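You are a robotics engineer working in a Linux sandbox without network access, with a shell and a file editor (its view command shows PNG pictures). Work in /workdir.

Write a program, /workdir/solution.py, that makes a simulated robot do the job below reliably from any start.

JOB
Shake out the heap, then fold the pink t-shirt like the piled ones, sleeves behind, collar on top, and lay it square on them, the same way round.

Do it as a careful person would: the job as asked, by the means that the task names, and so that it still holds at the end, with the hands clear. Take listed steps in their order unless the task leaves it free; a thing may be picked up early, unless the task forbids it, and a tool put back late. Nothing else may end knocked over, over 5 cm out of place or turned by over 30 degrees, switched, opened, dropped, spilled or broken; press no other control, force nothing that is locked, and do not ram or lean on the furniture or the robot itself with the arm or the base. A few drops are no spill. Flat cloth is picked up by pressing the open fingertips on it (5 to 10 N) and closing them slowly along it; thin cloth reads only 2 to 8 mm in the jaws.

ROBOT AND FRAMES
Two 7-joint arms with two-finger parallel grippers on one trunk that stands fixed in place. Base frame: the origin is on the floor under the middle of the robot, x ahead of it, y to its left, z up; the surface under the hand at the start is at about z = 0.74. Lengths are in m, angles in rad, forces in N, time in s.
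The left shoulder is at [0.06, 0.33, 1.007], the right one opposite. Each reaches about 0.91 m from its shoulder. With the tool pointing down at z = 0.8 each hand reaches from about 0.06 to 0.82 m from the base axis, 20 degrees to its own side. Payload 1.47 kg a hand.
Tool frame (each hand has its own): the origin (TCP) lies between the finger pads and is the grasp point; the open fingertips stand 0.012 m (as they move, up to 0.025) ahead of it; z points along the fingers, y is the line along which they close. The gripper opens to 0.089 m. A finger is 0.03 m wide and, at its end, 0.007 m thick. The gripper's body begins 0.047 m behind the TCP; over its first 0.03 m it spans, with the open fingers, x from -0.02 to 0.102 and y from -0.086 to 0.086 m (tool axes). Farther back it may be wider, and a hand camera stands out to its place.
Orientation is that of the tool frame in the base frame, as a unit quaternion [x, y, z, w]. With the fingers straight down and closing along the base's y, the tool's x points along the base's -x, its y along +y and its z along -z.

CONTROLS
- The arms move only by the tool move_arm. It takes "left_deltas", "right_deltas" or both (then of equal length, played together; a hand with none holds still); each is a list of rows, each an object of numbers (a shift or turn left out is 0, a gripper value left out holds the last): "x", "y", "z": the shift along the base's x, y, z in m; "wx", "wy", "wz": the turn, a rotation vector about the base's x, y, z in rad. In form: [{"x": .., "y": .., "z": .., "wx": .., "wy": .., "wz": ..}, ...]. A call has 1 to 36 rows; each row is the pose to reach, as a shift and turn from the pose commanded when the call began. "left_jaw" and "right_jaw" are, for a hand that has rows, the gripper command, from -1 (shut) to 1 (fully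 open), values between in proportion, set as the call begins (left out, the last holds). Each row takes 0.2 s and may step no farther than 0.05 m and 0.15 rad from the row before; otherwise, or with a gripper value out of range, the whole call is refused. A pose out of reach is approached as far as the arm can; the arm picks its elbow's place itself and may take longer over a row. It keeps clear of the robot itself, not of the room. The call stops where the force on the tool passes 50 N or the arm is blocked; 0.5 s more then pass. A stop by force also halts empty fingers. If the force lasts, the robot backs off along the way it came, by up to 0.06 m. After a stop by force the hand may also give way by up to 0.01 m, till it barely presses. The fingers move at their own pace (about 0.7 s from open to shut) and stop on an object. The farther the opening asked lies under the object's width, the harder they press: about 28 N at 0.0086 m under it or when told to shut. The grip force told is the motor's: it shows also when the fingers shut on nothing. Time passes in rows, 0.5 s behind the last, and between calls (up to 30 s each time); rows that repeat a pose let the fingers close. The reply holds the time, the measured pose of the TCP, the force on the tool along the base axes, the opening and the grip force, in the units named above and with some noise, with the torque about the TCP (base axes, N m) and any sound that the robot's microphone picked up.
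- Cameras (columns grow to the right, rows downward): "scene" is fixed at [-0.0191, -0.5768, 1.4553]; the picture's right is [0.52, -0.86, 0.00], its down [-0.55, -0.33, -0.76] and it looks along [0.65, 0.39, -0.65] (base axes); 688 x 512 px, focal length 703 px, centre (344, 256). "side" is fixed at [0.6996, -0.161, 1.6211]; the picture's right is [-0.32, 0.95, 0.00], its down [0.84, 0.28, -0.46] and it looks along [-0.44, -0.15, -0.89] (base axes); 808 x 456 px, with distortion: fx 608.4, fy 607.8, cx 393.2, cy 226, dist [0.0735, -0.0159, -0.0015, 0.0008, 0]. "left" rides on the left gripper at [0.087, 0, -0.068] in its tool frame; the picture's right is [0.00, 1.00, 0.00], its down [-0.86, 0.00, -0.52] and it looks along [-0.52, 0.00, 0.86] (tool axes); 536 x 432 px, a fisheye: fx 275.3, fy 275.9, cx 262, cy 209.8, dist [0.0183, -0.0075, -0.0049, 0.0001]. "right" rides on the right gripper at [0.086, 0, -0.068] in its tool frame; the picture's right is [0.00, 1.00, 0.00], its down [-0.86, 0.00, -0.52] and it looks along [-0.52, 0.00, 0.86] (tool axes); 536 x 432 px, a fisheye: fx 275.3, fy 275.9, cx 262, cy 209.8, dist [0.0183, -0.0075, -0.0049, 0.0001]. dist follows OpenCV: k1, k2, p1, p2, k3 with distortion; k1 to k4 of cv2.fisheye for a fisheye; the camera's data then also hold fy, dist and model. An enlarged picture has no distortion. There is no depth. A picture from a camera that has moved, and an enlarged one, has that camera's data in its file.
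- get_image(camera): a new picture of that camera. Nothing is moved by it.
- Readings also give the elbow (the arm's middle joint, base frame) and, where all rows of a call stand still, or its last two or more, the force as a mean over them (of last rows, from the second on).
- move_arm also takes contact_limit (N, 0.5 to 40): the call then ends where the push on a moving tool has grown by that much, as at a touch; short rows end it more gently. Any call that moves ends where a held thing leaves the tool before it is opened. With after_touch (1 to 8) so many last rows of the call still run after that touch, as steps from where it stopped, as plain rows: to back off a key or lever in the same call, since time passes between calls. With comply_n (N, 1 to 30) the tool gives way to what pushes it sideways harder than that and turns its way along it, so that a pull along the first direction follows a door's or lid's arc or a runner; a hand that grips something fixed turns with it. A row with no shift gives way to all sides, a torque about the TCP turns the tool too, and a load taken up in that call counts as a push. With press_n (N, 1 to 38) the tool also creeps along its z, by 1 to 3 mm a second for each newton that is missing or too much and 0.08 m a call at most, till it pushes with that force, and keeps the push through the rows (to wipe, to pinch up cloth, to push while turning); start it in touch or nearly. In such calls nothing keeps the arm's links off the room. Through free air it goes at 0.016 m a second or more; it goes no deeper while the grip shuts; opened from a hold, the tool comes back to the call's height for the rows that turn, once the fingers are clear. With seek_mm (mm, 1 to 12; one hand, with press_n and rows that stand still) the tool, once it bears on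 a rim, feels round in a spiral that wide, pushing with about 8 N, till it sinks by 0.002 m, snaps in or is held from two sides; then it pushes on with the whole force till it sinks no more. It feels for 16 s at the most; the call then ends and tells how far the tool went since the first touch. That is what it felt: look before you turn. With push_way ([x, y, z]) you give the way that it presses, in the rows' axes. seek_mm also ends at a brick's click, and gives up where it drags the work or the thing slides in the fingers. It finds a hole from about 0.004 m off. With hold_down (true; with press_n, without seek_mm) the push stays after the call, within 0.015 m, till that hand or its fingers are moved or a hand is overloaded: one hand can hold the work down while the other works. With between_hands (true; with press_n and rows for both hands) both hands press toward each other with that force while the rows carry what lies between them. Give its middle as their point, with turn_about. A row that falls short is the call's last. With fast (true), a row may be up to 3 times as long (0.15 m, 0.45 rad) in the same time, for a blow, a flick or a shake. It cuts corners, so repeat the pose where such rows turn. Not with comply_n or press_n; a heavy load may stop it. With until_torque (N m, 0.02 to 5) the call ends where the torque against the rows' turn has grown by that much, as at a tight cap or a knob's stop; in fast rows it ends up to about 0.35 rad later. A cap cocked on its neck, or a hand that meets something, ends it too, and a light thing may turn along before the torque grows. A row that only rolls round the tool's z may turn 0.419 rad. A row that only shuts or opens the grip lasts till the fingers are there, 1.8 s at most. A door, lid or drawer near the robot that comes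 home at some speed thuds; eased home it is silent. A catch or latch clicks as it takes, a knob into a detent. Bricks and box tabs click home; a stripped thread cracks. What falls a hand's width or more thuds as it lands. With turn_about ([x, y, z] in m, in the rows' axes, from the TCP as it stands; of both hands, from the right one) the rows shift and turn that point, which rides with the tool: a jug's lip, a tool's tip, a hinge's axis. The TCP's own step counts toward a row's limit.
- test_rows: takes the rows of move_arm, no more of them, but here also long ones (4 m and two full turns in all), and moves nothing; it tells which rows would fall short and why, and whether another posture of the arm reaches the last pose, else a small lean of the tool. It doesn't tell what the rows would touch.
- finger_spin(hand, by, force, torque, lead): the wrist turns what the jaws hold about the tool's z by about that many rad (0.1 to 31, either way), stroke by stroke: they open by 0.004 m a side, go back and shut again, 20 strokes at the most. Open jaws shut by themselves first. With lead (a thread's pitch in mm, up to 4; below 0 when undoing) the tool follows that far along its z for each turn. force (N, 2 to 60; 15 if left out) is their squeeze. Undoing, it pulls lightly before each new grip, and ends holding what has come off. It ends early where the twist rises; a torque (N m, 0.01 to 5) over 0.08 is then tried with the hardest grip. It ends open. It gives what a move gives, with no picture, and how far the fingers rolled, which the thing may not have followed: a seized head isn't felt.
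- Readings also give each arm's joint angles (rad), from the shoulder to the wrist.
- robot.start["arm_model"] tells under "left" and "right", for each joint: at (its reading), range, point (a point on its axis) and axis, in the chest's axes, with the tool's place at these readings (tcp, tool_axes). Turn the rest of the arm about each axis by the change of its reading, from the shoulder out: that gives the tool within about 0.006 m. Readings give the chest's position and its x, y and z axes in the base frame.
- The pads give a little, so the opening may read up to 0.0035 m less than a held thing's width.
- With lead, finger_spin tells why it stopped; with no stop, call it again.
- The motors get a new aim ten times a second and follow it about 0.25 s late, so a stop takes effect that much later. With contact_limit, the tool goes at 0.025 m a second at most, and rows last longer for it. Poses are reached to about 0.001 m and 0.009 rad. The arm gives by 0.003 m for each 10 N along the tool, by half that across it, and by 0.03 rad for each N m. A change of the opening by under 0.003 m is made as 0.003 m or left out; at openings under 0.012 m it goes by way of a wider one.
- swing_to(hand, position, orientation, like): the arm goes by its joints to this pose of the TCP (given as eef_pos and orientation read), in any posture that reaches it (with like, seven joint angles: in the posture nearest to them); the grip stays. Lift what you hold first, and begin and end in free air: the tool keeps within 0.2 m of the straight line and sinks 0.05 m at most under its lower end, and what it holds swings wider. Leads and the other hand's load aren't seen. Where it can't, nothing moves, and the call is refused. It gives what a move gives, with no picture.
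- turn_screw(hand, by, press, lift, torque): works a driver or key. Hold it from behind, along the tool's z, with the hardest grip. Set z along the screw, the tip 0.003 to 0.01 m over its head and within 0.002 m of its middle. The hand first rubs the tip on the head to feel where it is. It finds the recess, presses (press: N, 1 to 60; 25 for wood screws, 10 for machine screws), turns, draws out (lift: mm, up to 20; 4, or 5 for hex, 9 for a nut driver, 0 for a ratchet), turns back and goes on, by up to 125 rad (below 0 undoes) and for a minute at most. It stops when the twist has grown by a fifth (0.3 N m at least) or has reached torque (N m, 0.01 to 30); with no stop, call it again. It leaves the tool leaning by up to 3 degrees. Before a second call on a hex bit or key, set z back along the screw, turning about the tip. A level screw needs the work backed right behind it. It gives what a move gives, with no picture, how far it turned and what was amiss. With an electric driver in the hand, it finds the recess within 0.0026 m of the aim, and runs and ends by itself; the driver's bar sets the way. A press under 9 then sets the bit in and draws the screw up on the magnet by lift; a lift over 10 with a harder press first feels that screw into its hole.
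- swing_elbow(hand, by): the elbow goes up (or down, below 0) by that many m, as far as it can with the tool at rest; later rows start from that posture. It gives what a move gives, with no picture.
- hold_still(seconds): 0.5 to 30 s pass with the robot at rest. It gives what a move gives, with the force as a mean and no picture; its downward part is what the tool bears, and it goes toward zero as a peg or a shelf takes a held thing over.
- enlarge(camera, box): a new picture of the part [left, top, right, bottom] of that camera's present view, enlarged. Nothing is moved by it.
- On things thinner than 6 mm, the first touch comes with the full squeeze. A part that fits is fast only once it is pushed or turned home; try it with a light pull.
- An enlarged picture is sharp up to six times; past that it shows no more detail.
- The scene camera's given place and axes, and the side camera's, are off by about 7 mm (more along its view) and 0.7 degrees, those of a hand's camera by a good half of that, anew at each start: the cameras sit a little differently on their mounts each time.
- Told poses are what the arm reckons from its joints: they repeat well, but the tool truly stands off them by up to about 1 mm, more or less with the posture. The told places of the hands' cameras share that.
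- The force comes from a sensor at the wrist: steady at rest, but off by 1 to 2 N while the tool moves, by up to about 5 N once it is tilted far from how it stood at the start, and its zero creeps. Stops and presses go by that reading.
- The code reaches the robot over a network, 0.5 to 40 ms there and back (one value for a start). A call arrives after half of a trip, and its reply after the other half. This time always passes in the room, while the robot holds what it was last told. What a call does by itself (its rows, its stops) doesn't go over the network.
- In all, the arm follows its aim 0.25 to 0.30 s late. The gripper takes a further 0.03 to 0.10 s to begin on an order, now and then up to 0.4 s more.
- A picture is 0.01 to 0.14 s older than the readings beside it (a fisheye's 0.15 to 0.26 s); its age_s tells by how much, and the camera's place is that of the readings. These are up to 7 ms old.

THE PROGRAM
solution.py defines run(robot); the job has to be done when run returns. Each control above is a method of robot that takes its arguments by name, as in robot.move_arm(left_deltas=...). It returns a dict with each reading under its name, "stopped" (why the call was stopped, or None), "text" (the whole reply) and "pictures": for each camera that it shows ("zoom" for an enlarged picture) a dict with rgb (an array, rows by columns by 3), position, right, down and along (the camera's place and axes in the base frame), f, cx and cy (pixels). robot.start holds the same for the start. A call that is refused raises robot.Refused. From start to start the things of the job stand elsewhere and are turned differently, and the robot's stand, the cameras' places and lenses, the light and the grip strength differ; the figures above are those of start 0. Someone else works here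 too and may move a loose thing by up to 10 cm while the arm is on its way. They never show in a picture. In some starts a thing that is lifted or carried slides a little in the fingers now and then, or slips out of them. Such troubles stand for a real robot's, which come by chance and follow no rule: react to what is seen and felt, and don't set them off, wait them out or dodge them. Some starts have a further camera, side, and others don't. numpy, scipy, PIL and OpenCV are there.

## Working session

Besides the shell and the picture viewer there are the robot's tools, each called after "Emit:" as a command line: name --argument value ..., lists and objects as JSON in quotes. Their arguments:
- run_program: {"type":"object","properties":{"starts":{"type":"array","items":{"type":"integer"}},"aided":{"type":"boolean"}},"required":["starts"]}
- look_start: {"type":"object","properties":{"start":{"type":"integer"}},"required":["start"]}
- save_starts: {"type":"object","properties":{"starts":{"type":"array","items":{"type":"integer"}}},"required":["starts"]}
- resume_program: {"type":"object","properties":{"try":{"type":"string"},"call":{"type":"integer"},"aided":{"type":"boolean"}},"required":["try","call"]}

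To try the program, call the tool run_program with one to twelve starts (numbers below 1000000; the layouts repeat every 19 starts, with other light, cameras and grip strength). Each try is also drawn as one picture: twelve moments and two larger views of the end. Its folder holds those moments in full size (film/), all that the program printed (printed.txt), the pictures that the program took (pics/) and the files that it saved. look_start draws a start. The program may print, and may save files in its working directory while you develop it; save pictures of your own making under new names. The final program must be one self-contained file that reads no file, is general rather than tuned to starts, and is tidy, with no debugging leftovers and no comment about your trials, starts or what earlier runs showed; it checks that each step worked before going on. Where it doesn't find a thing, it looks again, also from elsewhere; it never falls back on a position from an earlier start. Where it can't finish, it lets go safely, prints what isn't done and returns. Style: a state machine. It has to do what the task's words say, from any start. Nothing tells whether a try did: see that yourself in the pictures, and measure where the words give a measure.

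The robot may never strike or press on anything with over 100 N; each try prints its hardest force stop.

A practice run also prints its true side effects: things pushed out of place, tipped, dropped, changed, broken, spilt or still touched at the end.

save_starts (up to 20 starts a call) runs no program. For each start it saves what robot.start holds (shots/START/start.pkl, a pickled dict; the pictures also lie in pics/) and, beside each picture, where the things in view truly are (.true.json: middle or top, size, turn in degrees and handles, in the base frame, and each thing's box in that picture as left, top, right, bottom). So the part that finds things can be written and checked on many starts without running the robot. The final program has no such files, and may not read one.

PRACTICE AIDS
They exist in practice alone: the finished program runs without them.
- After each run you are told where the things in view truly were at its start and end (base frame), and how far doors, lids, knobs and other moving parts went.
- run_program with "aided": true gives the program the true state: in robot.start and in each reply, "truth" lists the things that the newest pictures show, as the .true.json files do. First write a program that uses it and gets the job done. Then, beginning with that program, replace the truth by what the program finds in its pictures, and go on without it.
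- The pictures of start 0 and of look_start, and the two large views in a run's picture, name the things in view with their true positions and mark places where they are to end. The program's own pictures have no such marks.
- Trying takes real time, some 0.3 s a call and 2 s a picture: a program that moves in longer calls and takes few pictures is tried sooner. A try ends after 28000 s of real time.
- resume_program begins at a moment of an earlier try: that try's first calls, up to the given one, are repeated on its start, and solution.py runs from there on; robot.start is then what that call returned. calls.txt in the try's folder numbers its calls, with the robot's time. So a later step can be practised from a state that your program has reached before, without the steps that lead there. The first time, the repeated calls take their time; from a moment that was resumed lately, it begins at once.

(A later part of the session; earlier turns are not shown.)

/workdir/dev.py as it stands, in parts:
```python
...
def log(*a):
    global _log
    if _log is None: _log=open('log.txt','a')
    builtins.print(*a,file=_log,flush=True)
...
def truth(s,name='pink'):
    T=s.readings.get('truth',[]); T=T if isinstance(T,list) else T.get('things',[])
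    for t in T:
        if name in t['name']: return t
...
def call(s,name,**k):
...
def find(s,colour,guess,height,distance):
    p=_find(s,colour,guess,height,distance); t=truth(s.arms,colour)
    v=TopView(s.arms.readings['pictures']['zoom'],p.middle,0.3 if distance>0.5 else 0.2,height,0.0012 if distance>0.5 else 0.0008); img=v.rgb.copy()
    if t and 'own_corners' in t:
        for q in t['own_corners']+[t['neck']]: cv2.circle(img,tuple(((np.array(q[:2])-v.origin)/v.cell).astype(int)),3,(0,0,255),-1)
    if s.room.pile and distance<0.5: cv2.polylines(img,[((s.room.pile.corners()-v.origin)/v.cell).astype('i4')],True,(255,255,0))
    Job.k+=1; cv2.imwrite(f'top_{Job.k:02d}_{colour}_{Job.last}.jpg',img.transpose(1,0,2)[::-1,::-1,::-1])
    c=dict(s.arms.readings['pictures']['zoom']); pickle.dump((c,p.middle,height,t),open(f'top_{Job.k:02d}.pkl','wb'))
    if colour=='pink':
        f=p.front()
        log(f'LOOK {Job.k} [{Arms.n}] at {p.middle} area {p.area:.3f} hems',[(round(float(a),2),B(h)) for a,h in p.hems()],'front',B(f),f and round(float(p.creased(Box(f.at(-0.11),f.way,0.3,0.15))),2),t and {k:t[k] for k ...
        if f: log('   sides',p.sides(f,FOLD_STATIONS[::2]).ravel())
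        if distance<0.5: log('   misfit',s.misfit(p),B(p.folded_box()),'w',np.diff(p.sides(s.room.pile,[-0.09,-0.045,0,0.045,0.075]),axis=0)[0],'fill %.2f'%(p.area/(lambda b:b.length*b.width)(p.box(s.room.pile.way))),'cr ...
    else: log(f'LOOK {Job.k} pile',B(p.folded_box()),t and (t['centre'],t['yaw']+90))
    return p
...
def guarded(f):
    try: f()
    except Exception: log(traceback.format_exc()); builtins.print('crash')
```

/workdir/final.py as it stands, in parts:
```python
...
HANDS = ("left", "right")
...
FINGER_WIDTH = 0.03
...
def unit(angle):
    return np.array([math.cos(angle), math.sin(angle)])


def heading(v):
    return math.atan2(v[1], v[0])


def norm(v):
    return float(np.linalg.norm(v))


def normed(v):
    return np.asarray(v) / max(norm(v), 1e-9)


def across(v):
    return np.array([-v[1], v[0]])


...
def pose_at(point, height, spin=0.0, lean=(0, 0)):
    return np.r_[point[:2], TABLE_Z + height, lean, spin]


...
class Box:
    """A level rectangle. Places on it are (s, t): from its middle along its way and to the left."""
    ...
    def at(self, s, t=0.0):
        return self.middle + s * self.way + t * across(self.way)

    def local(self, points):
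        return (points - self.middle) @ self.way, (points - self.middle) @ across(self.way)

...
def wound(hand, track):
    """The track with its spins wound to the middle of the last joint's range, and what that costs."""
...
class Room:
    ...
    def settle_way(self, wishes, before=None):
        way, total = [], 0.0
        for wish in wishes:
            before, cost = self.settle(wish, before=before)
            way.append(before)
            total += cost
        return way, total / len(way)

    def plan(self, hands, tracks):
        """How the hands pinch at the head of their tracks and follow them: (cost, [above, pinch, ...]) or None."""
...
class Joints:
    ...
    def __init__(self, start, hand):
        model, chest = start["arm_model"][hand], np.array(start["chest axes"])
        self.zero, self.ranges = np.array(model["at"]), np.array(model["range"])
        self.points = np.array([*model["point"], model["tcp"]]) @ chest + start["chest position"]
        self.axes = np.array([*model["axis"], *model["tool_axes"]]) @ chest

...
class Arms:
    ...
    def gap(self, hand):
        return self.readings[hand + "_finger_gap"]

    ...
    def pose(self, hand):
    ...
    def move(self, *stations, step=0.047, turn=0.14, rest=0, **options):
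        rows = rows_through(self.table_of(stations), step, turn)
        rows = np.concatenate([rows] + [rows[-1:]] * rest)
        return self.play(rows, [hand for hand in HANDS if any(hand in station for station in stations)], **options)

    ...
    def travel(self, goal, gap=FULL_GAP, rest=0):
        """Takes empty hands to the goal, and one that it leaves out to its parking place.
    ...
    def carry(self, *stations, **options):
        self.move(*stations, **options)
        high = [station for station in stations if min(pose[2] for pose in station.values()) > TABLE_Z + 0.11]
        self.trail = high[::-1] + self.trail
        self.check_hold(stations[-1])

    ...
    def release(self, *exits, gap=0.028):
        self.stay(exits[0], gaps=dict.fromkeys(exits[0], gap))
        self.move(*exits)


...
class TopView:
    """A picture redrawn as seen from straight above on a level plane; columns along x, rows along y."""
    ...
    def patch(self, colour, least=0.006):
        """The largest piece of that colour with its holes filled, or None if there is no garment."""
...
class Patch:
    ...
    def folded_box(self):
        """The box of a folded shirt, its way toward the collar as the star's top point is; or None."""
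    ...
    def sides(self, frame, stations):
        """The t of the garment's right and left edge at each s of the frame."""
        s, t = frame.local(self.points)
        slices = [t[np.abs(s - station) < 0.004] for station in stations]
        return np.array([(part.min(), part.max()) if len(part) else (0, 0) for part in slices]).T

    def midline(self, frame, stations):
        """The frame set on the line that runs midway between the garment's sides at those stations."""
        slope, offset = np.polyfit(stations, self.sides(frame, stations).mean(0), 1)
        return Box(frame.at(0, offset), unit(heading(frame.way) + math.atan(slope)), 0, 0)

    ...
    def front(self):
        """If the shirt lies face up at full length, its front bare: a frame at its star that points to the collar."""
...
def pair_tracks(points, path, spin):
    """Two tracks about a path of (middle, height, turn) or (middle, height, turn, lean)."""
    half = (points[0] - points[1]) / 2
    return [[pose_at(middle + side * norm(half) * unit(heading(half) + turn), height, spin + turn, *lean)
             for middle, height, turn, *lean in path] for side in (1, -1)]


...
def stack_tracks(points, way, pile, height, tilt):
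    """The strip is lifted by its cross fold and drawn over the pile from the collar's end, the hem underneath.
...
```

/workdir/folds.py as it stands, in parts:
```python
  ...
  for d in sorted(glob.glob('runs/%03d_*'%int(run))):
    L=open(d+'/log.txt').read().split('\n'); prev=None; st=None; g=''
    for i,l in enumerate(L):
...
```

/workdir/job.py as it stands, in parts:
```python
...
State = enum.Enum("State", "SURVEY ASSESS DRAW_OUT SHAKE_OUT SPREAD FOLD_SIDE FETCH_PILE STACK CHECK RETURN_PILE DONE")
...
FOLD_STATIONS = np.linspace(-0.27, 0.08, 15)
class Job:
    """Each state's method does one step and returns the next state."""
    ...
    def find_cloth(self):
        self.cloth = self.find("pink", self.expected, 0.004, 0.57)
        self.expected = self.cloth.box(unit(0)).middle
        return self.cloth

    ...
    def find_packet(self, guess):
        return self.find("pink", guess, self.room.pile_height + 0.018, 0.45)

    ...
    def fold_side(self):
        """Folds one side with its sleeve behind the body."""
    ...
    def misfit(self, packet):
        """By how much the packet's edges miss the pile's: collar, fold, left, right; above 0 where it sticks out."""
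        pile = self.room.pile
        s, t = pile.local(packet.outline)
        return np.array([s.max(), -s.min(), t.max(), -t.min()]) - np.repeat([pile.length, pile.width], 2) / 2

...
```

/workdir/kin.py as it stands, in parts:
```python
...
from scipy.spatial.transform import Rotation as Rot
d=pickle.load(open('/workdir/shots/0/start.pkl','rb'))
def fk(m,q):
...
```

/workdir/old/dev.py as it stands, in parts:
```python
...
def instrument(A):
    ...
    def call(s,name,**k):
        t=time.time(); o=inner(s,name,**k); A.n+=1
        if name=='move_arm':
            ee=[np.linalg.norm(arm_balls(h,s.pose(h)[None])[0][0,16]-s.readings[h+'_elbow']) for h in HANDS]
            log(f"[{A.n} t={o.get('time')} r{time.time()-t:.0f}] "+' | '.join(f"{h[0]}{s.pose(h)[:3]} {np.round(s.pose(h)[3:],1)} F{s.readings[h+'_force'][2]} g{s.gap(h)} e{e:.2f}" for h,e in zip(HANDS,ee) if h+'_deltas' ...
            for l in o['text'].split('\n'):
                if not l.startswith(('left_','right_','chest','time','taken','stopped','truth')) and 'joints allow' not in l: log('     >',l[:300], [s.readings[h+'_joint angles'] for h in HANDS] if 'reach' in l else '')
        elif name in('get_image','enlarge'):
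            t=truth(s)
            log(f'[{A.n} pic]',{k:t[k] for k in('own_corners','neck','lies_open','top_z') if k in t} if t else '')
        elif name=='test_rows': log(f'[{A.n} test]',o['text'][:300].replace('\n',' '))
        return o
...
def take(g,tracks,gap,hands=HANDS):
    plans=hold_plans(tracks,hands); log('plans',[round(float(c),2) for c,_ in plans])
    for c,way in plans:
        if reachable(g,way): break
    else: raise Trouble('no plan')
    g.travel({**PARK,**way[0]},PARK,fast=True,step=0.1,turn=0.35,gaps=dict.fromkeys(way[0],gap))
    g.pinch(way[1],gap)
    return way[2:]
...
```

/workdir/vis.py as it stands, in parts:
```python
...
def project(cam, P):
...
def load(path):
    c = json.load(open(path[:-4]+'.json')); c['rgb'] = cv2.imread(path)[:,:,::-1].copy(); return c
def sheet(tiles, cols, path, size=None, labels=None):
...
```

View /workdir/v/a.jpg

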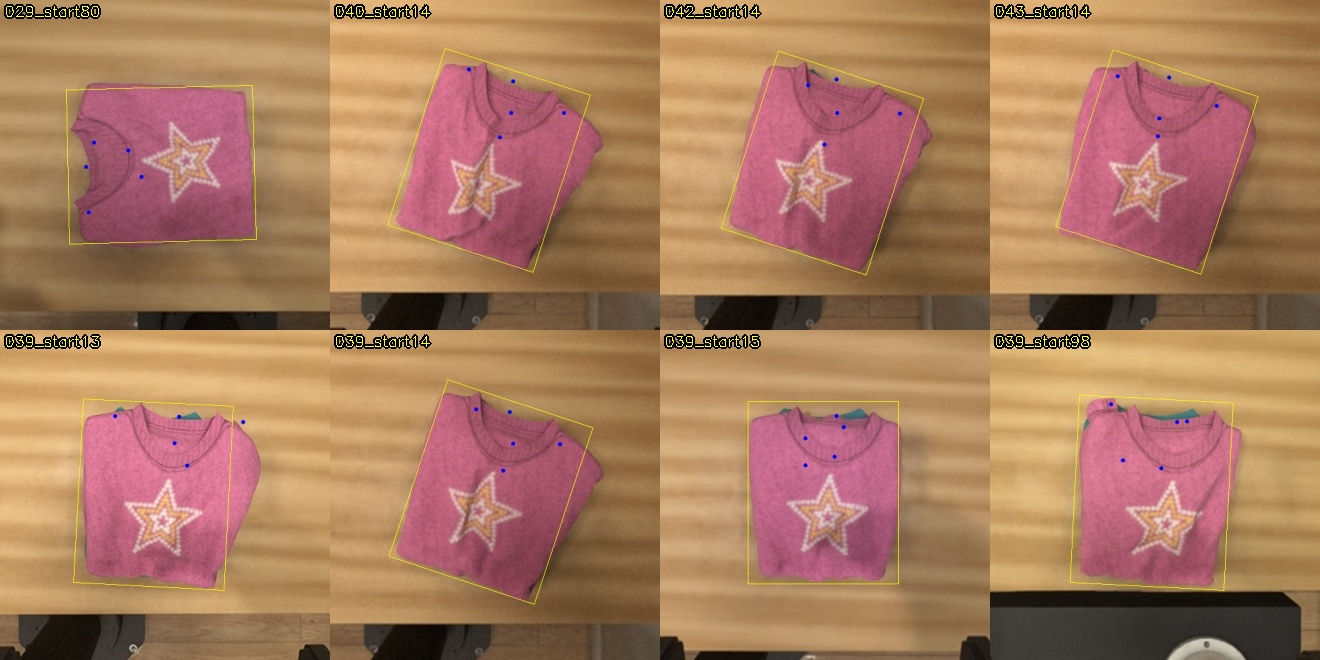

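```bash
cd /workdir && cat > exp.py <<'EOF'
from dev import *
import re
def pop():
    q=json.load(open('/workdir/queue.json')); json.dump(q[1:],open('/workdir/queue.json','w')); return q[0]
def restore(robot,run,call):
    d=f'/workdir/runs/{run}'; robot.start['arm_model']=robot.start.get('arm_model') or pickle.load(open('/workdir/shots/0/start.pkl','rb'))['arm_model']; j=Job(robot); j.shaken=j.flat=True; j.visits[State.DRAW_OUT]=1
    for l in open(d+'/log.txt'):
        m=re.search(r'\[(\d+)[\] ]',l)
        if m and not l.startswith(('room','   ')) and int(m.group(1))>call: break
        if l.startswith('room'):
            r=j.room; r.near,r.right,r.left,r.pile_height=map(float,l[6:-2].split())
        m=re.match(r'LOOK (\d+) pile \((.*?),(.*?),(.*?),(.*?)x(.*?)\)',l)
        if m:
            x,y,a,L,W=map(float,m.groups()[1:]); j.room.pile=Box((x,y),unit(math.radians(a)),L+0.01,W+0.008); j.home=j.home or j.room.pile
        m=re.match(r'LOOK (\d+) \[',l)
        if m: k=int(m.group(1))
    c,mid,h,t=pickle.load(open(f'{d}/top_{k:02d}.pkl','rb')); v=TopView(c,mid,0.42,h); j.cloth=v.patch(v.pink); j.expected=j.cloth.middle
    j.fetched=norm(j.home.middle-j.room.pile.middle)>0.02
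    return j
def snap(j,*cams):
    for c in cams: j.arms.call('get_image',camera=c)
def report(j):
    p=j.find_packet(j.room.pile.middle); t=truth(j.arms); pile=j.room.pile; j.packet=p; b=p.folded_box()
    r,l=p.sides(pile,[-0.09,-0.045,0,0.045,0.075])
    print('misfit',j.misfit(p)*1e3,'L',l*1e3,'w',(l-r)*1e3,'fill %.2f'%(p.area/b.length/b.width),'top',t and t['top_z'])
def stack(self,grip=0.048,gap=0.04,force=9,pull=0,endpull=0,look=(),leans=(0.25,0.15),tilt=0.3,hanglean=0,fast=0,drag=0,**k):
    cloth, pile = self.cloth, self.room.pile; frame=cloth.midline(cloth.front(),FOLD_STATIONS)
    fold = frame.local(cloth.outline)[0].max() - pile.length
    (right,), (left,) = cloth.sides(frame, [fold])
    points = np.array([frame.at(fold, (right + left) / 2 + t) for t in (grip, -grip)])
    tracks=np.array(stack_tracks(points, frame.way, pile, self.room.pile_height, tilt))
    out=(tracks[0,:,:2]-tracks[1,:,:2]); out/=np.linalg.norm(out,axis=1,keepdims=True)
    for tr,sg,l,l0 in zip(tracks,(1,-1),leans,(0.25,0.15)):
        tr[1:,:2]+=sg*out[1:]*pull/2
        tr[7:,:2]+=sg*out[7:]*endpull/2
        tr[:,3:5]-=sg*out*(l-l0)
        tr[1:7,3:5]-=sg*out[1:7]*hanglean
        tr[4:6,:2]+=drag*pile.way
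    way = self.arms.take([self.room.plan(HANDS,tracks)], gap, force=force,least=0.0043)
    print('gaps',[self.arms.gap(h) for h in HANDS],'leans',[np.hypot(*self.arms.pose(h)[3:5]).round(2) for h in HANDS])
    self.arms.carry(*way[:2], step=0.035)
    self.arms.carry(*way[2:4], step=0.03, turn=0.1, rest=3)
    snap(self,*look)
    if fast: self.arms.carry(*way[4:-4],step=fast,fast=True); self.arms.carry(way[-4],step=0.025)
    else: self.arms.carry(*way[4:-3], step=0.025)
    self.arms.release(*way[-3:], gap=0.025)
def squeeze(self,s=0.06,gap=0.055,z=-0.012,over=0.0,end=0.0,lean=0.0,**k):
    pile=self.room.pile; h=self.room.pile_height; e=pile.width/2+FINGER_WIDTH/2
    path=[(e+0.04,0.13),(e+0.04,h+z),(e+0.003,h+z),(e+0.002,h+0.002),(e-over,h+0.002+end),(e+0.02,h+0.004),(e+0.02,0.13)]
    tr=[[pose_at(pile.at(s,side*t),zz,heading(side*across(pile.way)),-lean*side*across(pile.way)) for t,zz in path] for side in (1,-1)]
    way,_=self.room.settle_way([{hand:p for hand,p in zip(HANDS,ps)} for ps in zip(*[wound(hand,np.array(t))[0] for hand,t in zip(HANDS,tr)])][:1])
    tr=[wound(hand,np.array(t))[0] for hand,t in zip(HANDS,tr)]; way=[dict(zip(HANDS,ps)) for ps in zip(*tr)]
    self.arms.travel(way[0],gap)
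    self.arms.move(way[1]); self.arms.move(*way[2:5],step=0.008,rest=1); self.arms.move(*way[5:])
def stacksq(self,sq=(),**k):
    stack(self,**k)
    for p in sq: report(self); squeeze(self,**p)
def main(robot):
    k=pop(); print({a:b for a,b in k.items() if a not in('run','call')}); Job.last='check'
    j=restore(robot,k['run'],k['call']); globals()[k.get('f','stack')](j,**k); report(j)
EOF
cat > solution.py <<'EOF'
import sys
sys.path.insert(0,'/workdir')
from exp import *
def run(robot): guarded(lambda: main(robot))
EOF
python - <<'EOF'
import json
B={'run':'047_start166','call':117}
json.dump([{**B,'grip':0.034,'leans':[0.42,0.22],'pull':0.008,'look':['scene']},
{**B,'f':'stacksq','sq':[{},{'over':0.012}],'look':['scene']}],open('queue.json','w'))
EOF
grep -n -A6 "== stack" runs/047_start166/log.txt | cut -c1-150; sed -n 113,119p runs/047_start166/calls.txt; grep -n "force\|SHAKE_OUT" runs/047_start158/log.txt | cut -c1-330
```

```text
100:== stack [114] t=196.4
101-  [116 t=198.9] l[0.361 0.4   1.051] [ 0.  0. -0.] F[-0. -0.  0.] g0.0249 | r[0.431 0.101 1.196] [0.3 0.  0. ] F[ 0. -1.  0.] g0.0889 E [-0.24  1.
102-LOOK 11 [117] at [0.506 0.117] area 0.075 hems [] front (0.594,0.132,9,0.000x0.000) 0.0 {'lies_open': 0.5, 'top_z': 0.768}
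103-   sides [-0.087 -0.088 -0.09  -0.088 -0.089 -0.088 -0.087 -0.084  0.08   0.083  0.082  0.084  0.085  0.086  0.089  0.091]
104-  [119 t=204.2] l[0.488 0.203 0.832] [ 0.1 -0.3  1.7] F[-0. -0.  0.] g0.04 | r[0.518 0.029 0.833] [-0.   0.2 -1.4] F[-0.  1.  1.] g0.0405 E [-0.29
105-  [121 t=205.6] l[0.496 0.167 0.753] [ 0.1 -0.3  1.7] F[-0. -0.  0.] g0.04 | r[0.512 0.066 0.753] [-0.   0.2 -1.4] F[-0.  0.  1.] g0.0405 E [-0.27
106-  [122 t=207.2] l[0.498 0.164 0.748] [ 0.1 -0.3  1.7] F[-1.  2.  9.] g0.0405 | r[0.513 0.07  0.746] [-0.   0.2 -1.4] F[-1. -1.  8.] g0.0405 E [-0.
113 196.4 s move_arm
114 196.5 s enlarge
115 196.9 s test_rows
116 198.9 s move_arm
117 199.0 s enlarge
118 202.0 s test_rows
119 204.2 s move_arm
8:  [12 t=14.2] r[ 0.431 -0.226  0.776] [0.  0.  0.3] F[-3. -1.  8.] g0.0 E [-0.27  1.29] J3 -0.0 1.8 stopped in row 8 (right hand): the force on the tool passed its limit at 50 N (the reading
55:  [44 t=57.7] l[0.46  0.365 1.179] [-0. -0. -0.] F[ 0. -4. -0.] g0.0043 | r[ 0.459 -0.083  1.179] [0. 0. 0.] F[ 0.  4. -0.] g0.0036 E [-0.3   1.29] J3 0.0 0.6 stopped in row 8 (right hand): the force on the tool changed by as much as was asked; the 
81:  [60 t=85.3] l[0.46  0.373 1.177] [-0. -0. -0.] F[ 0. -4. -0.] g0.004 | r[ 0.458 -0.09   1.178] [-0.  0.  0.] F[ 0.  4. -0.] g0.0029 E [-0.3  1.3] J3 -0.1 0.5 stopped in row 6 (left hand): the force on the tool changed by as much as was asked; the c
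153:!! SHAKE_OUT: a hand holds no cloth
172:!! SHAKE_OUT: a hand holds no cloth
193:  [131 t=207.7] l[0.459 0.338 1.178] [-0.  0. -0.] F[ 0. -4. -0.] g0.0049 | r[ 0.459 -0.054  1.177] [0. 0. 0.] F[-0.  4. -0.] g0.002 E [-0.29  1.29] J3 -0.1 0.6 stopped in row 6 (left hand): the force on the tool changed by as much as was asked; the c
241:  [161 t=257.1] l[0.46  0.374 1.18 ] [ 0.  0. -0.] F[-0. -4. -0.] g0.0036 | r[ 0.459 -0.092  1.18 ] [ 0.  0. -0.] F[ 0.  4. -1.] g0.0059 E [-0.3   1.29] J3 -0.2 0.6 stopped in row 9 (right hand): the force on the tool changed by as much as was asked; the 
267:  [177 t=282.2] l[0.459 0.34  1.177] [-0. -0. -0.] F[-0. -4. -1.] g0.0043 | r[ 0.458 -0.058  1.177] [-0. -0.  0.] F[ 0.  4. -0.] g0.0036 E [-0.29  1.29] J3 -0.2 0.6 stopped in row 7 (left hand): the force on the tool changed by as much as was asked; the c
340:  [224 t=363.6] l[0.459 0.35  1.179] [-0.  0. -0.] F[ 0. -3. -0.] g0.0065 | r[ 0.458 -0.068  1.178] [-0.  0.  0.] F[-0.  4. -1.] g0.0043 E [-0.3   1.29] J3 -0.2 0.7 stopped in row 8 (right hand): the force on the tool changed by as much as was asked; the 
366:  [240 t=389.3] l[0.459 0.374 1.179] [-0.  -0.   1.6] F[ 0. -4. -0.] g0.0056 | r[ 0.458 -0.092  1.178] [-0.   0.   1.6] F[-0.  4. -0.] g0.0036 E [-0.3  1.3] J3 -0.3 0.8 stopped in row 8 (left hand): the force on the tool changed by as much as was asked; the c
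```

Emit:
resume_program --try "047_start166" --call 117 --aided true

```text
start 166: the program ran to its end; ended at 229 s after 15 calls; force stops 0; side effects: none; picture: runs/048_start166/film.png
truly, at the start (base frame, m): pink t-shirt middle [0.512, 0.051, 0.766], its own corners (two of the hem, then the upper outer ends) [[0.529, 0.042, 0.741], [0.503, 0.104, 0.741], [0.486, 0.142, 0.745], [0.567, -0.031, 0.741]], the middle of its top edge [0.527, 0.165, 0.741], 24% lying open; folded teal t-shirt middle [0.473, -0.228, 0.771], turned -110.0 degrees; folded purple t-shirt middle [0.478, -0.229, 0.75], turned -111.0 degrees
truly, at the end (base frame, m): pink t-shirt middle [0.464, -0.227, 0.796], its own corners (two of the hem, then the upper outer ends) [[0.58, -0.196, 0.786], [0.537, -0.288, 0.786], [0.515, -0.227, 0.787], [0.497, -0.276, 0.809]], the middle of its top edge [0.568, -0.263, 0.783], 27% lying open; folded teal t-shirt middle [0.473, -0.228, 0.771], turned -110.0 degrees; folded purple t-shirt middle [0.478, -0.229, 0.75], turned -111.0 degrees
{'grip': 0.034, 'leans': [0.42, 0.22], 'pull': 0.008, 'look': ['scene']}
gaps [0.0073, 0.0059] leans [np.float64(0.45), np.float64(0.3)]
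misfit [-1.155 -0.827  2.519 12.321] L [83.07  86.375 90.609 96.261 97.519] w [166.941 178.334 187.379 200.632 204.445] fill 0.86 top 0.819
```

Emit:
resume_program --try "047_start166" --call 117 --aided true

```text
start 166: the program ran to its end; ended at 252 s after 31 calls; force stops 0; side effects: none; picture: runs/049_start166/film.png
truly, at the start (base frame, m): pink t-shirt middle [0.512, 0.051, 0.766], its own corners (two of the hem, then the upper outer ends) [[0.529, 0.042, 0.741], [0.503, 0.104, 0.741], [0.486, 0.142, 0.745], [0.567, -0.031, 0.741]], the middle of its top edge [0.527, 0.165, 0.741], 24% lying open; folded teal t-shirt middle [0.473, -0.228, 0.771], turned -110.0 degrees; folded purple t-shirt middle [0.478, -0.229, 0.75], turned -111.0 degrees
truly, at the end (base frame, m): pink t-shirt middle [0.465, -0.225, 0.796], its own corners (two of the hem, then the upper outer ends) [[0.583, -0.199, 0.788], [0.538, -0.29, 0.786], [0.518, -0.225, 0.786], [0.505, -0.268, 0.808]], the middle of its top edge [0.572, -0.256, 0.783], 27% lying open; folded teal t-shirt middle [0.473, -0.228, 0.771], turned -110.0 degrees; folded purple t-shirt middle [0.478, -0.229, 0.75], turned -111.0 degrees
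{'f': 'stacksq', 'sq': [{}, {'over': 0.012}], 'look': ['scene']}
gaps [0.0073, 0.0064] leans [np.float64(0.35), np.float64(0.2)]
misfit [ 0.223 -0.921  9.657  5.183] L [ 82.629  88.77   97.259 102.911 104.657] w [165.57  176.963 188.798 202.539 204.492] fill 0.85 top 0.82
misfit [ 0.223 -0.874 10.145  5.625] L [ 82.629  88.77   97.259 102.47  105.099] w [166.5   176.963 188.798 201.609 204.934] fill 0.85 top 0.82
misfit [ 0.223 -0.479  9.169  3.604] L [ 82.629  88.77   97.259 100.563 104.169] w [166.5   176.521 188.309 198.284 202.097] fill 0.86 top 0.82
```

```bash
cd /workdir; sed -n 140,172p runs/047_start158/log.txt | cut -c1-175; grep -B12 "holds no cloth" runs/047_start159/log.txt | cut -c1-175; python - <<'EOF'
import glob,cv2,pickle
from vis import sheet
F=[f for d in sorted(glob.glob('runs/04[89]*')) for f in sorted(glob.glob(d+'/top_*pink*.jpg'))]
sheet([cv2.imread(f)[:,:,::-1] for f in F],4,'v/a.jpg',(330,330),[f.split('/')[1] for f in F])
EOF
```

```text
     > stops so far: 1, the hardest at 50 N
  [98 t=161.9] l[0.36  0.401 1.05 ] [-0.  0.  0.] F[-0. -0. -0.] g0.0281 | r[0.353 0.152 1.195] [ 0.3  0.  -0. ] F[-0.  0.  0.] g0.0887 E [-0.21  1.26] J3 -0.2 0.8 
     > stops so far: 1, the hardest at 50 N
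LOOK 8 [99] at [0.418 0.218] area 0.058 hems [] front None None {'lies_open': 0.39, 'top_z': 0.799}
== shake_out [99] t=161.9
  [101 t=164.3] l[0.479 0.388 0.834] [-0.   0.  -0.3] F[0. 0. 0.] g0.0347 | r[0.374 0.043 0.834] [ 0.  -0.  -0.3] F[-0.  2.  0.] g0.0344 E [-0.27  1.28] J3 -0.3 0.7 
     > stops so far: 1, the hardest at 50 N
  [103 t=165.6] l[0.478 0.387 0.763] [ 0.   0.  -0.3] F[-0. -0.  0.] g0.0347 | r[0.376 0.041 0.762] [-0.  -0.  -0.3] F[-0.  1.  0.] g0.0344 E [-0.26  1.26] J3 -0.3 0.6 
     > stops so far: 1, the hardest at 50 N
  [104 t=167.7] l[0.479 0.388 0.742] [ 0.  -0.  -0.3] F[-2. -0.  8.] g0.0353 | r[0.377 0.043 0.744] [ 0.   0.  -0.3] F[-1.  0.  5.] g0.0347 E [-0.25  1.25] J3 -0.3 0.5 
     > stops so far: 1, the hardest at 50 N
  [105 t=173.3] l[0.48  0.386 0.743] [ 0.  -0.  -0.3] F[-2. -1.  8.] g0.0036 | r[0.377 0.044 0.744] [ 0.   0.  -0.3] F[0. 2. 8.] g0.0 E [-0.25  1.25] J3 -0.3 0.5 
     > stops so far: 1, the hardest at 50 N
!! SHAKE_OUT: a hand holds no cloth
  [106 t=174.1] l[0.48  0.386 0.743] [ 0.  -0.  -0.3] F[-2. -1.  8.] g0.0036 | r[0.377 0.044 0.744] [ 0.   0.  -0.3] F[0. 2. 8.] g0.0 E [-0.25  1.25] J3 -0.3 0.5 
     > stops so far: 1, the hardest at 50 N
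  [107 t=176.5] l[0.48  0.386 0.743] [ 0.  -0.  -0.3] F[0. 0. 0.] g0.0396 | r[0.377 0.044 0.745] [ 0.   0.  -0.3] F[-0.  0.  1.] g0.04 E [-0.25  1.25] J3 -0.3 0.5 
     > stops so far: 1, the hardest at 50 N
  [108 t=177.7] l[0.478 0.387 0.871] [ 0.  -0.  -0.3] F[ 0. -0. -0.] g0.0396 | r[0.375 0.042 0.87 ] [ 0.  -0.  -0.3] F[0. 1. 0.] g0.04 E [-0.28  1.29] J3 -0.3 0.7 
     > stops so far: 1, the hardest at 50 N
  [110 t=179.5] l[0.361 0.401 1.051] [-0.  0. -0.] F[ 0. -0. -0.] g0.0396 | r[0.33  0.177 1.192] [0.3 0.1 0. ] F[-0.  0. -0.] g0.0887 E [-0.21  1.27] J3 -0.2 0.8 
     > stops so far: 1, the hardest at 50 N
LOOK 9 [111] at [0.421 0.219] area 0.060 hems [] front None None {'lies_open': 0.41, 'top_z': 0.791}
== shake_out [111] t=179.5
  [113 t=182.2] l[0.476 0.393 0.833] [ 0.   0.  -0.3] F[ 0. -0.  0.] g0.0347 | r[0.376 0.044 0.833] [ 0.   0.  -0.3] F[-0.  0.  0.] g0.0347 E [-0.27  1.28] J3 -0.3 0.7 
     > stops so far: 1, the hardest at 50 N
  [115 t=184.2] l[0.476 0.393 0.763] [-0.  -0.  -0.3] F[ 0. -0.  0.] g0.0347 | r[0.377 0.044 0.764] [ 0.  -0.  -0.3] F[-0.  0.  0.] g0.0347 E [-0.26  1.26] J3 -0.3 0.6 
     > stops so far: 1, the hardest at 50 N
  [116 t=186.4] l[0.477 0.394 0.742] [ 0.  -0.  -0.3] F[-1. -0.  5.] g0.0353 | r[0.377 0.045 0.745] [ 0.   0.  -0.3] F[-0.  0.  5.] g0.0353 E [-0.25  1.25] J3 -0.3 0.6 
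     > stops so far: 1, the hardest at 50 N
  [117 t=188.1] l[0.477 0.393 0.743] [-0.  -0.  -0.3] F[-1. -0.  6.] g0.004 | r[0.378 0.047 0.744] [-0.   0.  -0.3] F[-1. -0. 11.] g0.0007 E [-0.25  1.25] J3 -0.3 0.6 
     > stops so far: 1, the hardest at 50 N
!! SHAKE_OUT: a hand holds no cloth
  [47 t=68.5] l[0.699 0.395 0.751] [-0.  0.  0.] F[0. 0. 0.] g0.0281 | r[ 0.7   -0.053  0.751] [0. 0. 0.] F[-0.  0.  0.] g0.0277 E [-0.22  1.13] J3 0.0 -0.1 
  [48 t=69.6] l[0.7   0.394 0.841] [ 0. -0. -0.] F[0. 0. 0.] g0.0281 | r[ 0.699 -0.054  0.84 ] [0.1 0.  0. ] F[0. 0. 0.] g0.0277 E [-0.22  1.17] J3 0.0 -0.1 
  [50 t=71.8] l[0.36 0.4  1.05] [ 0. -0.  0.] F[0. 0. 0.] g0.0281 | r[0.436 0.137 1.192] [ 0.3  0.1 -0. ] F[-0.  0. -0.] g0.0889 E [-0.2   1.26] J3 -0.0 0.0 
LOOK 4 [51] at [0.606 0.182] area 0.088 hems [] front None None {'lies_open': 0.6, 'top_z': 0.774}
== shake_out [51] t=71.8
  [53 t=74.8] l[0.7   0.394 0.834] [-0.  0.  1.] F[0. 0. 0.] g0.0353 | r[0.465 0.052 0.833] [-0.  0.  1.] F[ 0.  0. -0.] g0.035 E [-0.22  1.26] J3 0.0 0.0 
  [55 t=76.8] l[0.7   0.394 0.762] [-0.  0.  1.] F[0. 0. 0.] g0.0353 | r[0.467 0.05  0.763] [ 0. -0.  1.] F[ 0. -0. -0.] g0.035 E [-0.2   1.23] J3 0.0 0.0 
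  [56 t=78.9] l[0.702 0.394 0.743] [0. 0. 1.] F[0. 0. 5.] g0.0353 | r[0.468 0.051 0.742] [ 0. -0.  1.] F[-1. -1.  6.] g0.035 E [-0.2   1.23] J3 0.0 0.0 
  [57 t=84.5] l[0.703 0.394 0.743] [ 0. -0.  1.] F[-0. -0.  7.] g0.0061 | r[0.469 0.051 0.742] [ 0. -0.  1.] F[ 0. -0.  7.] g0.0057 E [-0.19  1.22] J3 0.0 0.0 
  [58 t=87.5] l[0.496 0.379 1.174] [-0.  -0.   1.6] F[ 0. -0. -0.] g0.0061 | r[ 0.497 -0.038  1.175] [0.  0.  1.6] F[-0.  0. -0.] g0.0053 E [-0.27  1.28] J3 -0.1 0.1 
  [59 t=89.8] l[0.5   0.422 1.18 ] [-0.   0.   1.6] F[ 0.  0. -0.] g0.0061 | r[ 0.5   -0.08   1.179] [0.  0.  1.6] F[ 0.  0. -0.] g0.0 E [-0.28  1.29] J3 -0.1 0.1 stopped in r
  [60 t=90.6] l[0.498 0.414 1.179] [-0.   0.   1.6] F[ 0.  0. -0.] g0.0061 | r[ 0.499 -0.073  1.18 ] [0.  0.  1.6] F[ 0. -0.  0.] g0.0 E [-0.28  1.29] J3 -0.1 0.1 
!! SHAKE_OUT: a hand holds no cloth
```

View /workdir/v/a.jpg

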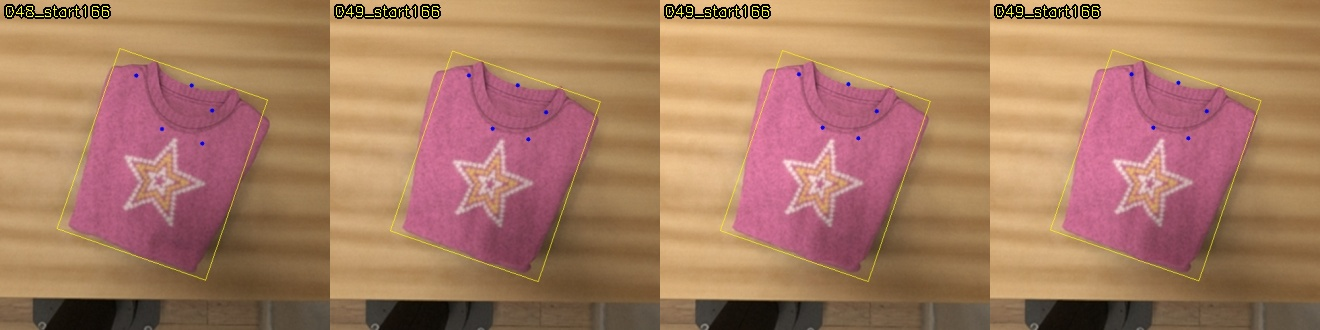

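```bash
cd /workdir && ls runs/049_start166/pics runs/049_start166/film; python - <<'EOF'
import glob,cv2,numpy as np
from vis import *
T=[]
for d in ['runs/048_start166','runs/049_start166']:
    f=sorted(glob.glob(d+'/pics/*scene.png'))[-1]; c=load(f); uv,_=project(c,[0.6,-0.275,0.92]); u,v=uv.astype(int)
    T.append(cv2.resize(c['rgb'][max(v-130,0):v+130,max(u-130,0):u+130],(520,520),interpolation=cv2.INTER_CUBIC))
T.append(cv2.resize(cv2.imread(glob.glob('runs/047_start166/top_11*jpg')[0])[:,:,::-1],(520,520)))
sheet(T,3,'v/a.jpg')
EOF
```

```text
runs/049_start166/film:
00_199s.png
01_199s.png
02_212s.png
03_212s.png
04_219s.png
05_219s.png
06_232s.png
07_232s.png
08_245s.png
09_245s.png
10_252s.png
11_252s.png

runs/049_start166/pics:
144_zoom.json
144_zoom.png
154_scene.json
154_scene.png
160_zoom.json
160_zoom.png
169_zoom.json
169_zoom.png
178_zoom.json
178_zoom.png
```

View /workdir/v/a.jpg

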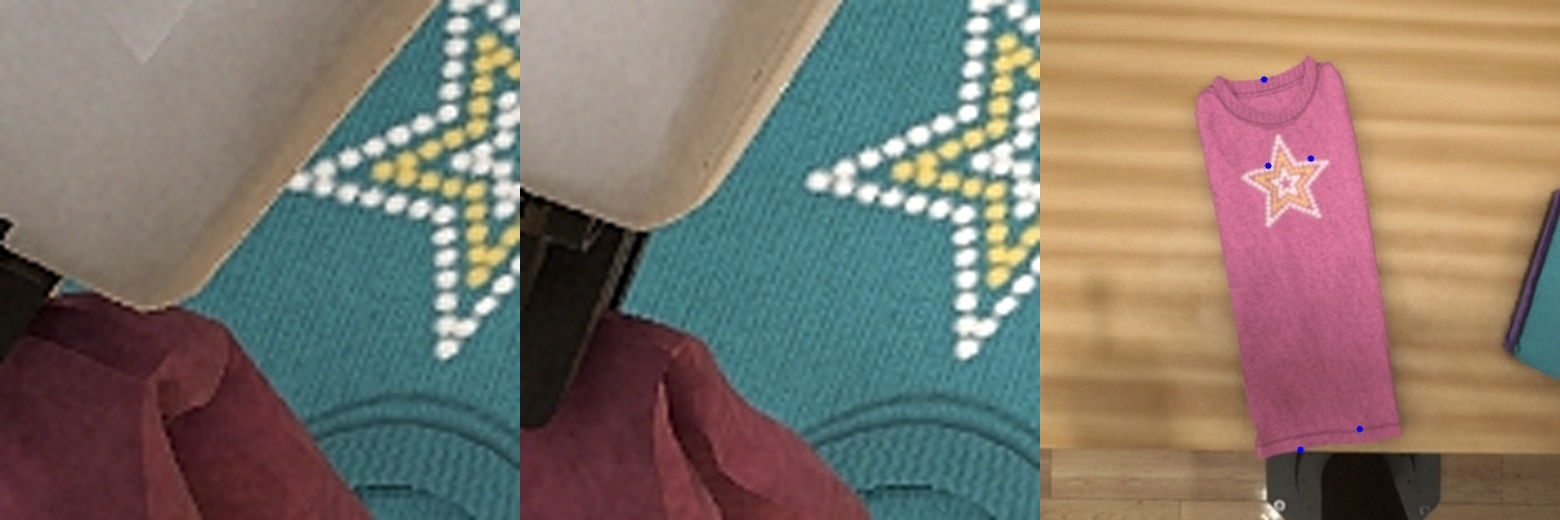

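```bash
cd /workdir && python - <<'EOF'
import glob,cv2,numpy as np
from vis import *
F=[sorted(glob.glob('runs/049_start166/pics/*scene.png'))[-1],'runs/049_start166/film/02_212s.png']+glob.glob('runs/040_start14/pics/*s[ci][ed]*.png')[-2:]
print(F)
sheet([cv2.imread(f)[:,:,::-1] for f in F],2,'v/a.jpg',(688,480))
EOF
```

```text
['runs/049_start166/pics/154_scene.png', 'runs/049_start166/film/02_212s.png', 'runs/040_start14/pics/250_scene.png', 'runs/040_start14/pics/251_side.png']
```

View /workdir/v/a.jpg

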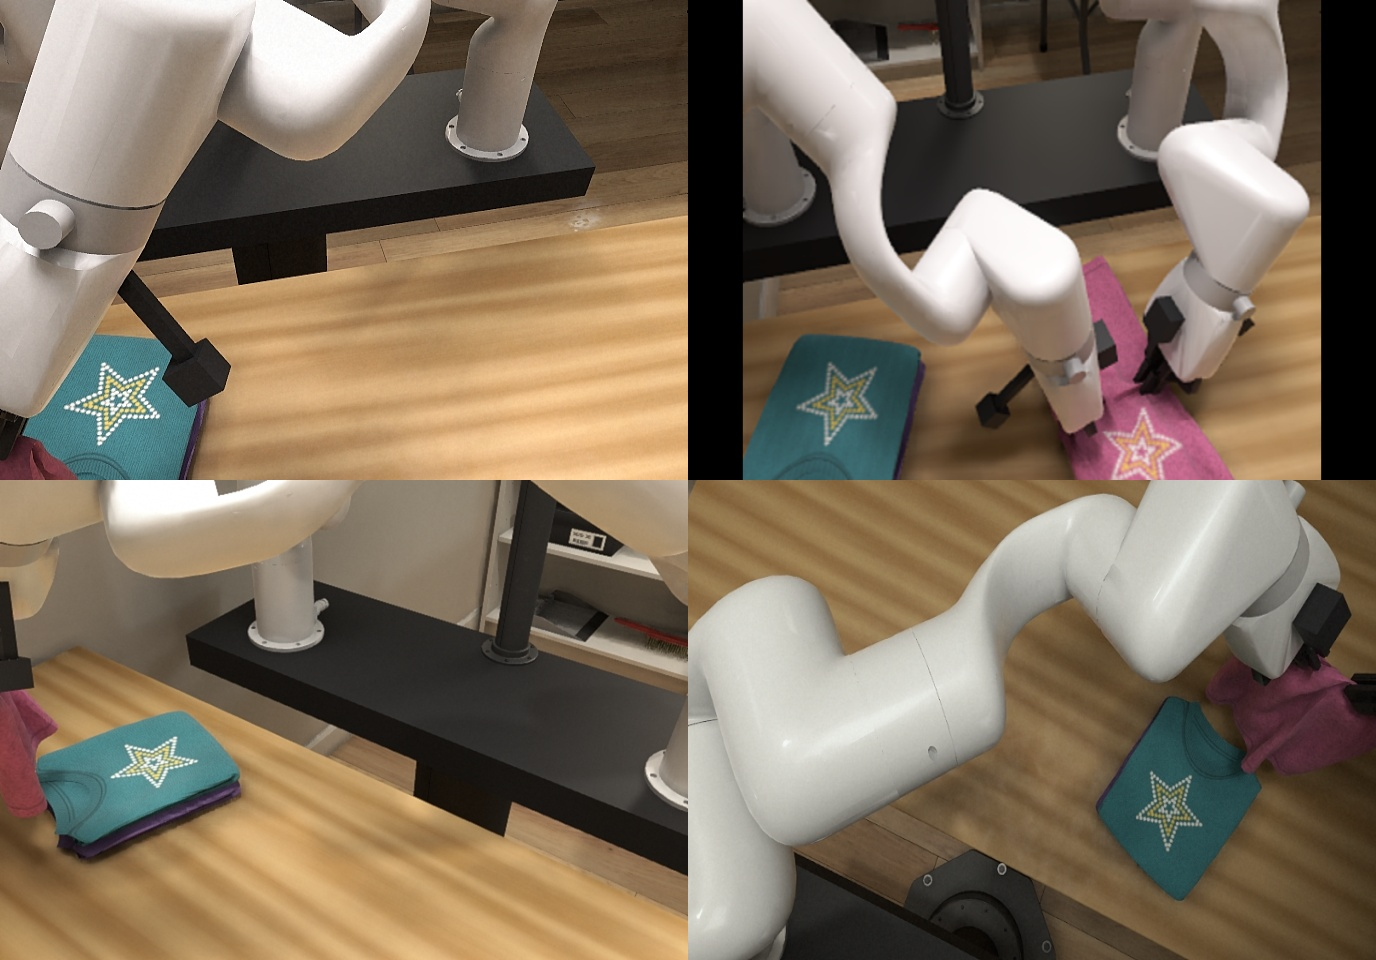

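```bash
cd /workdir && cat >> exp.py <<'EOF'
def tuck(points,inward,slack=0.0,keep=5,path=None,top=0.165):
    middle, lean = points.mean(0), 0.4 * inward
    path = path or [(0, 0.003, 0), (0.06 * top, 0.4 * top, 0), (0.3 * top, 0.78 * top, 0), (0.72 * top, top, 0),
            (0.62 * top, 0.8 * top, 0), (0.22 * top, 0.42 * top, 0.5), (-0.005, 0.03, 1), (-0.016, 0.012, 1),
            (-0.03, 0.03, 1), (-0.035, 0.1, 1)]
    tr=np.array(pair_tracks(points, [(middle + by * inward, height, 0, k * lean) for by, height, k in path], heading(inward) + np.pi / 2))
    out=normed(points[0]-points[1]); sl=np.zeros(len(path)); sl[:len(np.atleast_1d(slack))]=slack
    tr[0,:,:2]-=sl[:,None]*out/2; tr[1,:,:2]+=sl[:,None]*out/2
    return tr
def folds(self,tk={},edge=None,st={},nostack=False,**k):
    job.tuck_tracks=lambda p,i: tuck(p,i,**tk)
    if edge: job.STRIP_EDGE=edge
    for _ in range(2):
        self.fold_side(); f=self.find_cloth().front(); r,l=self.cloth.sides(f,FOLD_STATIONS[::2]); print('L',l*1e3//1,'R',-r*1e3//1)
    stack(self,**st)
EOF
python - <<'EOF'
import json
B={'run':'047_start166','call':85,'f':'folds'}
json.dump([{**B,'tk':{'slack':[0,0.02,0.05,0.05,0.05,0.03,0.005]}},
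{**B,'tk':{'slack':[0,0.03,0.06,0.03,0,0]},'edge':[-0.005,-0.014]}],open('queue.json','w'))
EOF
grep -A3 "^LOOK [89] \|^LOOK 7 " runs/047_start166/log.txt | grep "LOOK\|sides" | cut -c1-170
```

```text
LOOK 7 [85] at [0.506 0.121] area 0.140 hems [(0.1, '(0.293,0.080,10,0.000x0.300)')] front (0.591,0.142,11,0.000x0.000) 0.0 {'lies_open': 0.9, 'top_z': 0.769}
   sides [-0.156 -0.163 -0.163 -0.163 -0.163 -0.197 -0.191 -0.172  0.154  0.16   0.16   0.16   0.161  0.171  0.18   0.169]
LOOK 8 [98] at [0.504 0.135] area 0.102 hems [] front (0.598,0.110,11,0.000x0.000) 0.0 {'lies_open': 0.66, 'top_z': 0.77}
   sides [-0.073 -0.072 -0.074 -0.076 -0.077 -0.077 -0.08  -0.081  0.154  0.157  0.157  0.159  0.16   0.179  0.192  0.17 ]
LOOK 9 [111] at [0.506 0.116] area 0.075 hems [] front (0.595,0.131,9,0.000x0.000) 0.0 {'lies_open': 0.5, 'top_z': 0.768}
   sides [-0.087 -0.087 -0.089 -0.088 -0.089 -0.088 -0.086 -0.083  0.081  0.083  0.083  0.084  0.085  0.087  0.089  0.092]
```

Emit:
resume_program --try "047_start166" --call 85

```text
start 166: the program ran to its end; ended at 213 s after 40 calls; force stops 0; side effects: none; picture: runs/050_start166/film.png
truly, at the start (base frame, m): pink t-shirt middle [0.512, 0.051, 0.766], its own corners (two of the hem, then the upper outer ends) [[0.529, 0.042, 0.741], [0.503, 0.104, 0.741], [0.486, 0.142, 0.745], [0.567, -0.031, 0.741]], the middle of its top edge [0.527, 0.165, 0.741], 24% lying open; folded teal t-shirt middle [0.473, -0.228, 0.771], turned -110.0 degrees; folded purple t-shirt middle [0.478, -0.229, 0.75], turned -111.0 degrees
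truly, at the end (base frame, m): pink t-shirt middle [0.464, -0.228, 0.796], its own corners (two of the hem, then the upper outer ends) [[0.584, -0.188, 0.791], [0.538, -0.295, 0.787], [0.52, -0.25, 0.794], [0.515, -0.256, 0.811]], the middle of its top edge [0.56, -0.257, 0.783], 28% lying open; folded teal t-shirt middle [0.473, -0.228, 0.771], turned -110.0 degrees; folded purple t-shirt middle [0.478, -0.229, 0.75], turned -111.0 degrees
{'f': 'folds', 'tk': {'slack': [0, 0.02, 0.05, 0.05, 0.05, 0.03, 0.005]}}
L [163. 164. 163. 162. 162. 179. 192. 172.] R [68. 68. 68. 67. 66. 77. 82. 81.]
L [86. 87. 88. 86. 88. 87. 91. 95.] R [80. 81. 80. 80. 81. 84. 85. 86.]
gaps [0.0068, 0.0077] leans [np.float64(0.35), np.float64(0.2)]
misfit [-4.904  0.53  15.69  17.752] L [ 81.21   90.188  99.654 107.654 109.353] w [165.57  183.124 200.191 217.698 221.511] fill 0.82 top None
```

Emit:
resume_program --try "047_start166" --call 85

```text
start 166: the program ran to its end; ended at 211 s after 40 calls; force stops 0; side effects: none; picture: runs/051_start166/film.png
truly, at the start (base frame, m): pink t-shirt middle [0.512, 0.051, 0.766], its own corners (two of the hem, then the upper outer ends) [[0.529, 0.042, 0.741], [0.503, 0.104, 0.741], [0.486, 0.142, 0.745], [0.567, -0.031, 0.741]], the middle of its top edge [0.527, 0.165, 0.741], 24% lying open; folded teal t-shirt middle [0.473, -0.228, 0.771], turned -110.0 degrees; folded purple t-shirt middle [0.478, -0.229, 0.75], turned -111.0 degrees
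truly, at the end (base frame, m): pink t-shirt middle [0.467, -0.225, 0.796], its own corners (two of the hem, then the upper outer ends) [[0.575, -0.204, 0.793], [0.538, -0.3, 0.787], [0.533, -0.236, 0.786], [0.516, -0.263, 0.802]], the middle of its top edge [0.569, -0.248, 0.783], 27% lying open; folded teal t-shirt middle [0.473, -0.228, 0.771], turned -110.0 degrees; folded purple t-shirt middle [0.478, -0.229, 0.75], turned -111.0 degrees
{'f': 'folds', 'tk': {'slack': [0, 0.03, 0.06, 0.03, 0, 0]}, 'edge': [-0.005, -0.014]}
L [159. 159. 159. 160. 159. 181. 194. 170.] R [69. 72. 72. 72. 72. 74. 74. 70.]
L [80. 79. 79. 77. 72. 78. 80. 85.] R [90. 87. 85. 84. 82. 81. 79. 76.]
gaps [0.0059, 0.0048] leans [np.float64(0.35), np.float64(0.21)]
misfit [-0.254  1.465 11.18   6.847] L [ 81.21   87.351  94.91  101.005 105.099] w [158.432 172.22  187.379 200.632 206.352] fill 0.83 top None
```

```bash
cd /workdir; python - <<'EOF'
import glob,cv2,pickle
from vis import sheet
F=[f for d in sorted(glob.glob('runs/05[01]*')) for f in sorted(glob.glob(d+'/top_*pink*.jpg'))]
sheet([cv2.imread(f)[:,:,::-1] for f in F],3,'v/a.jpg',(330,330),[f.split('/')[1] for f in F])
EOF
```

```text
(no output)
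```

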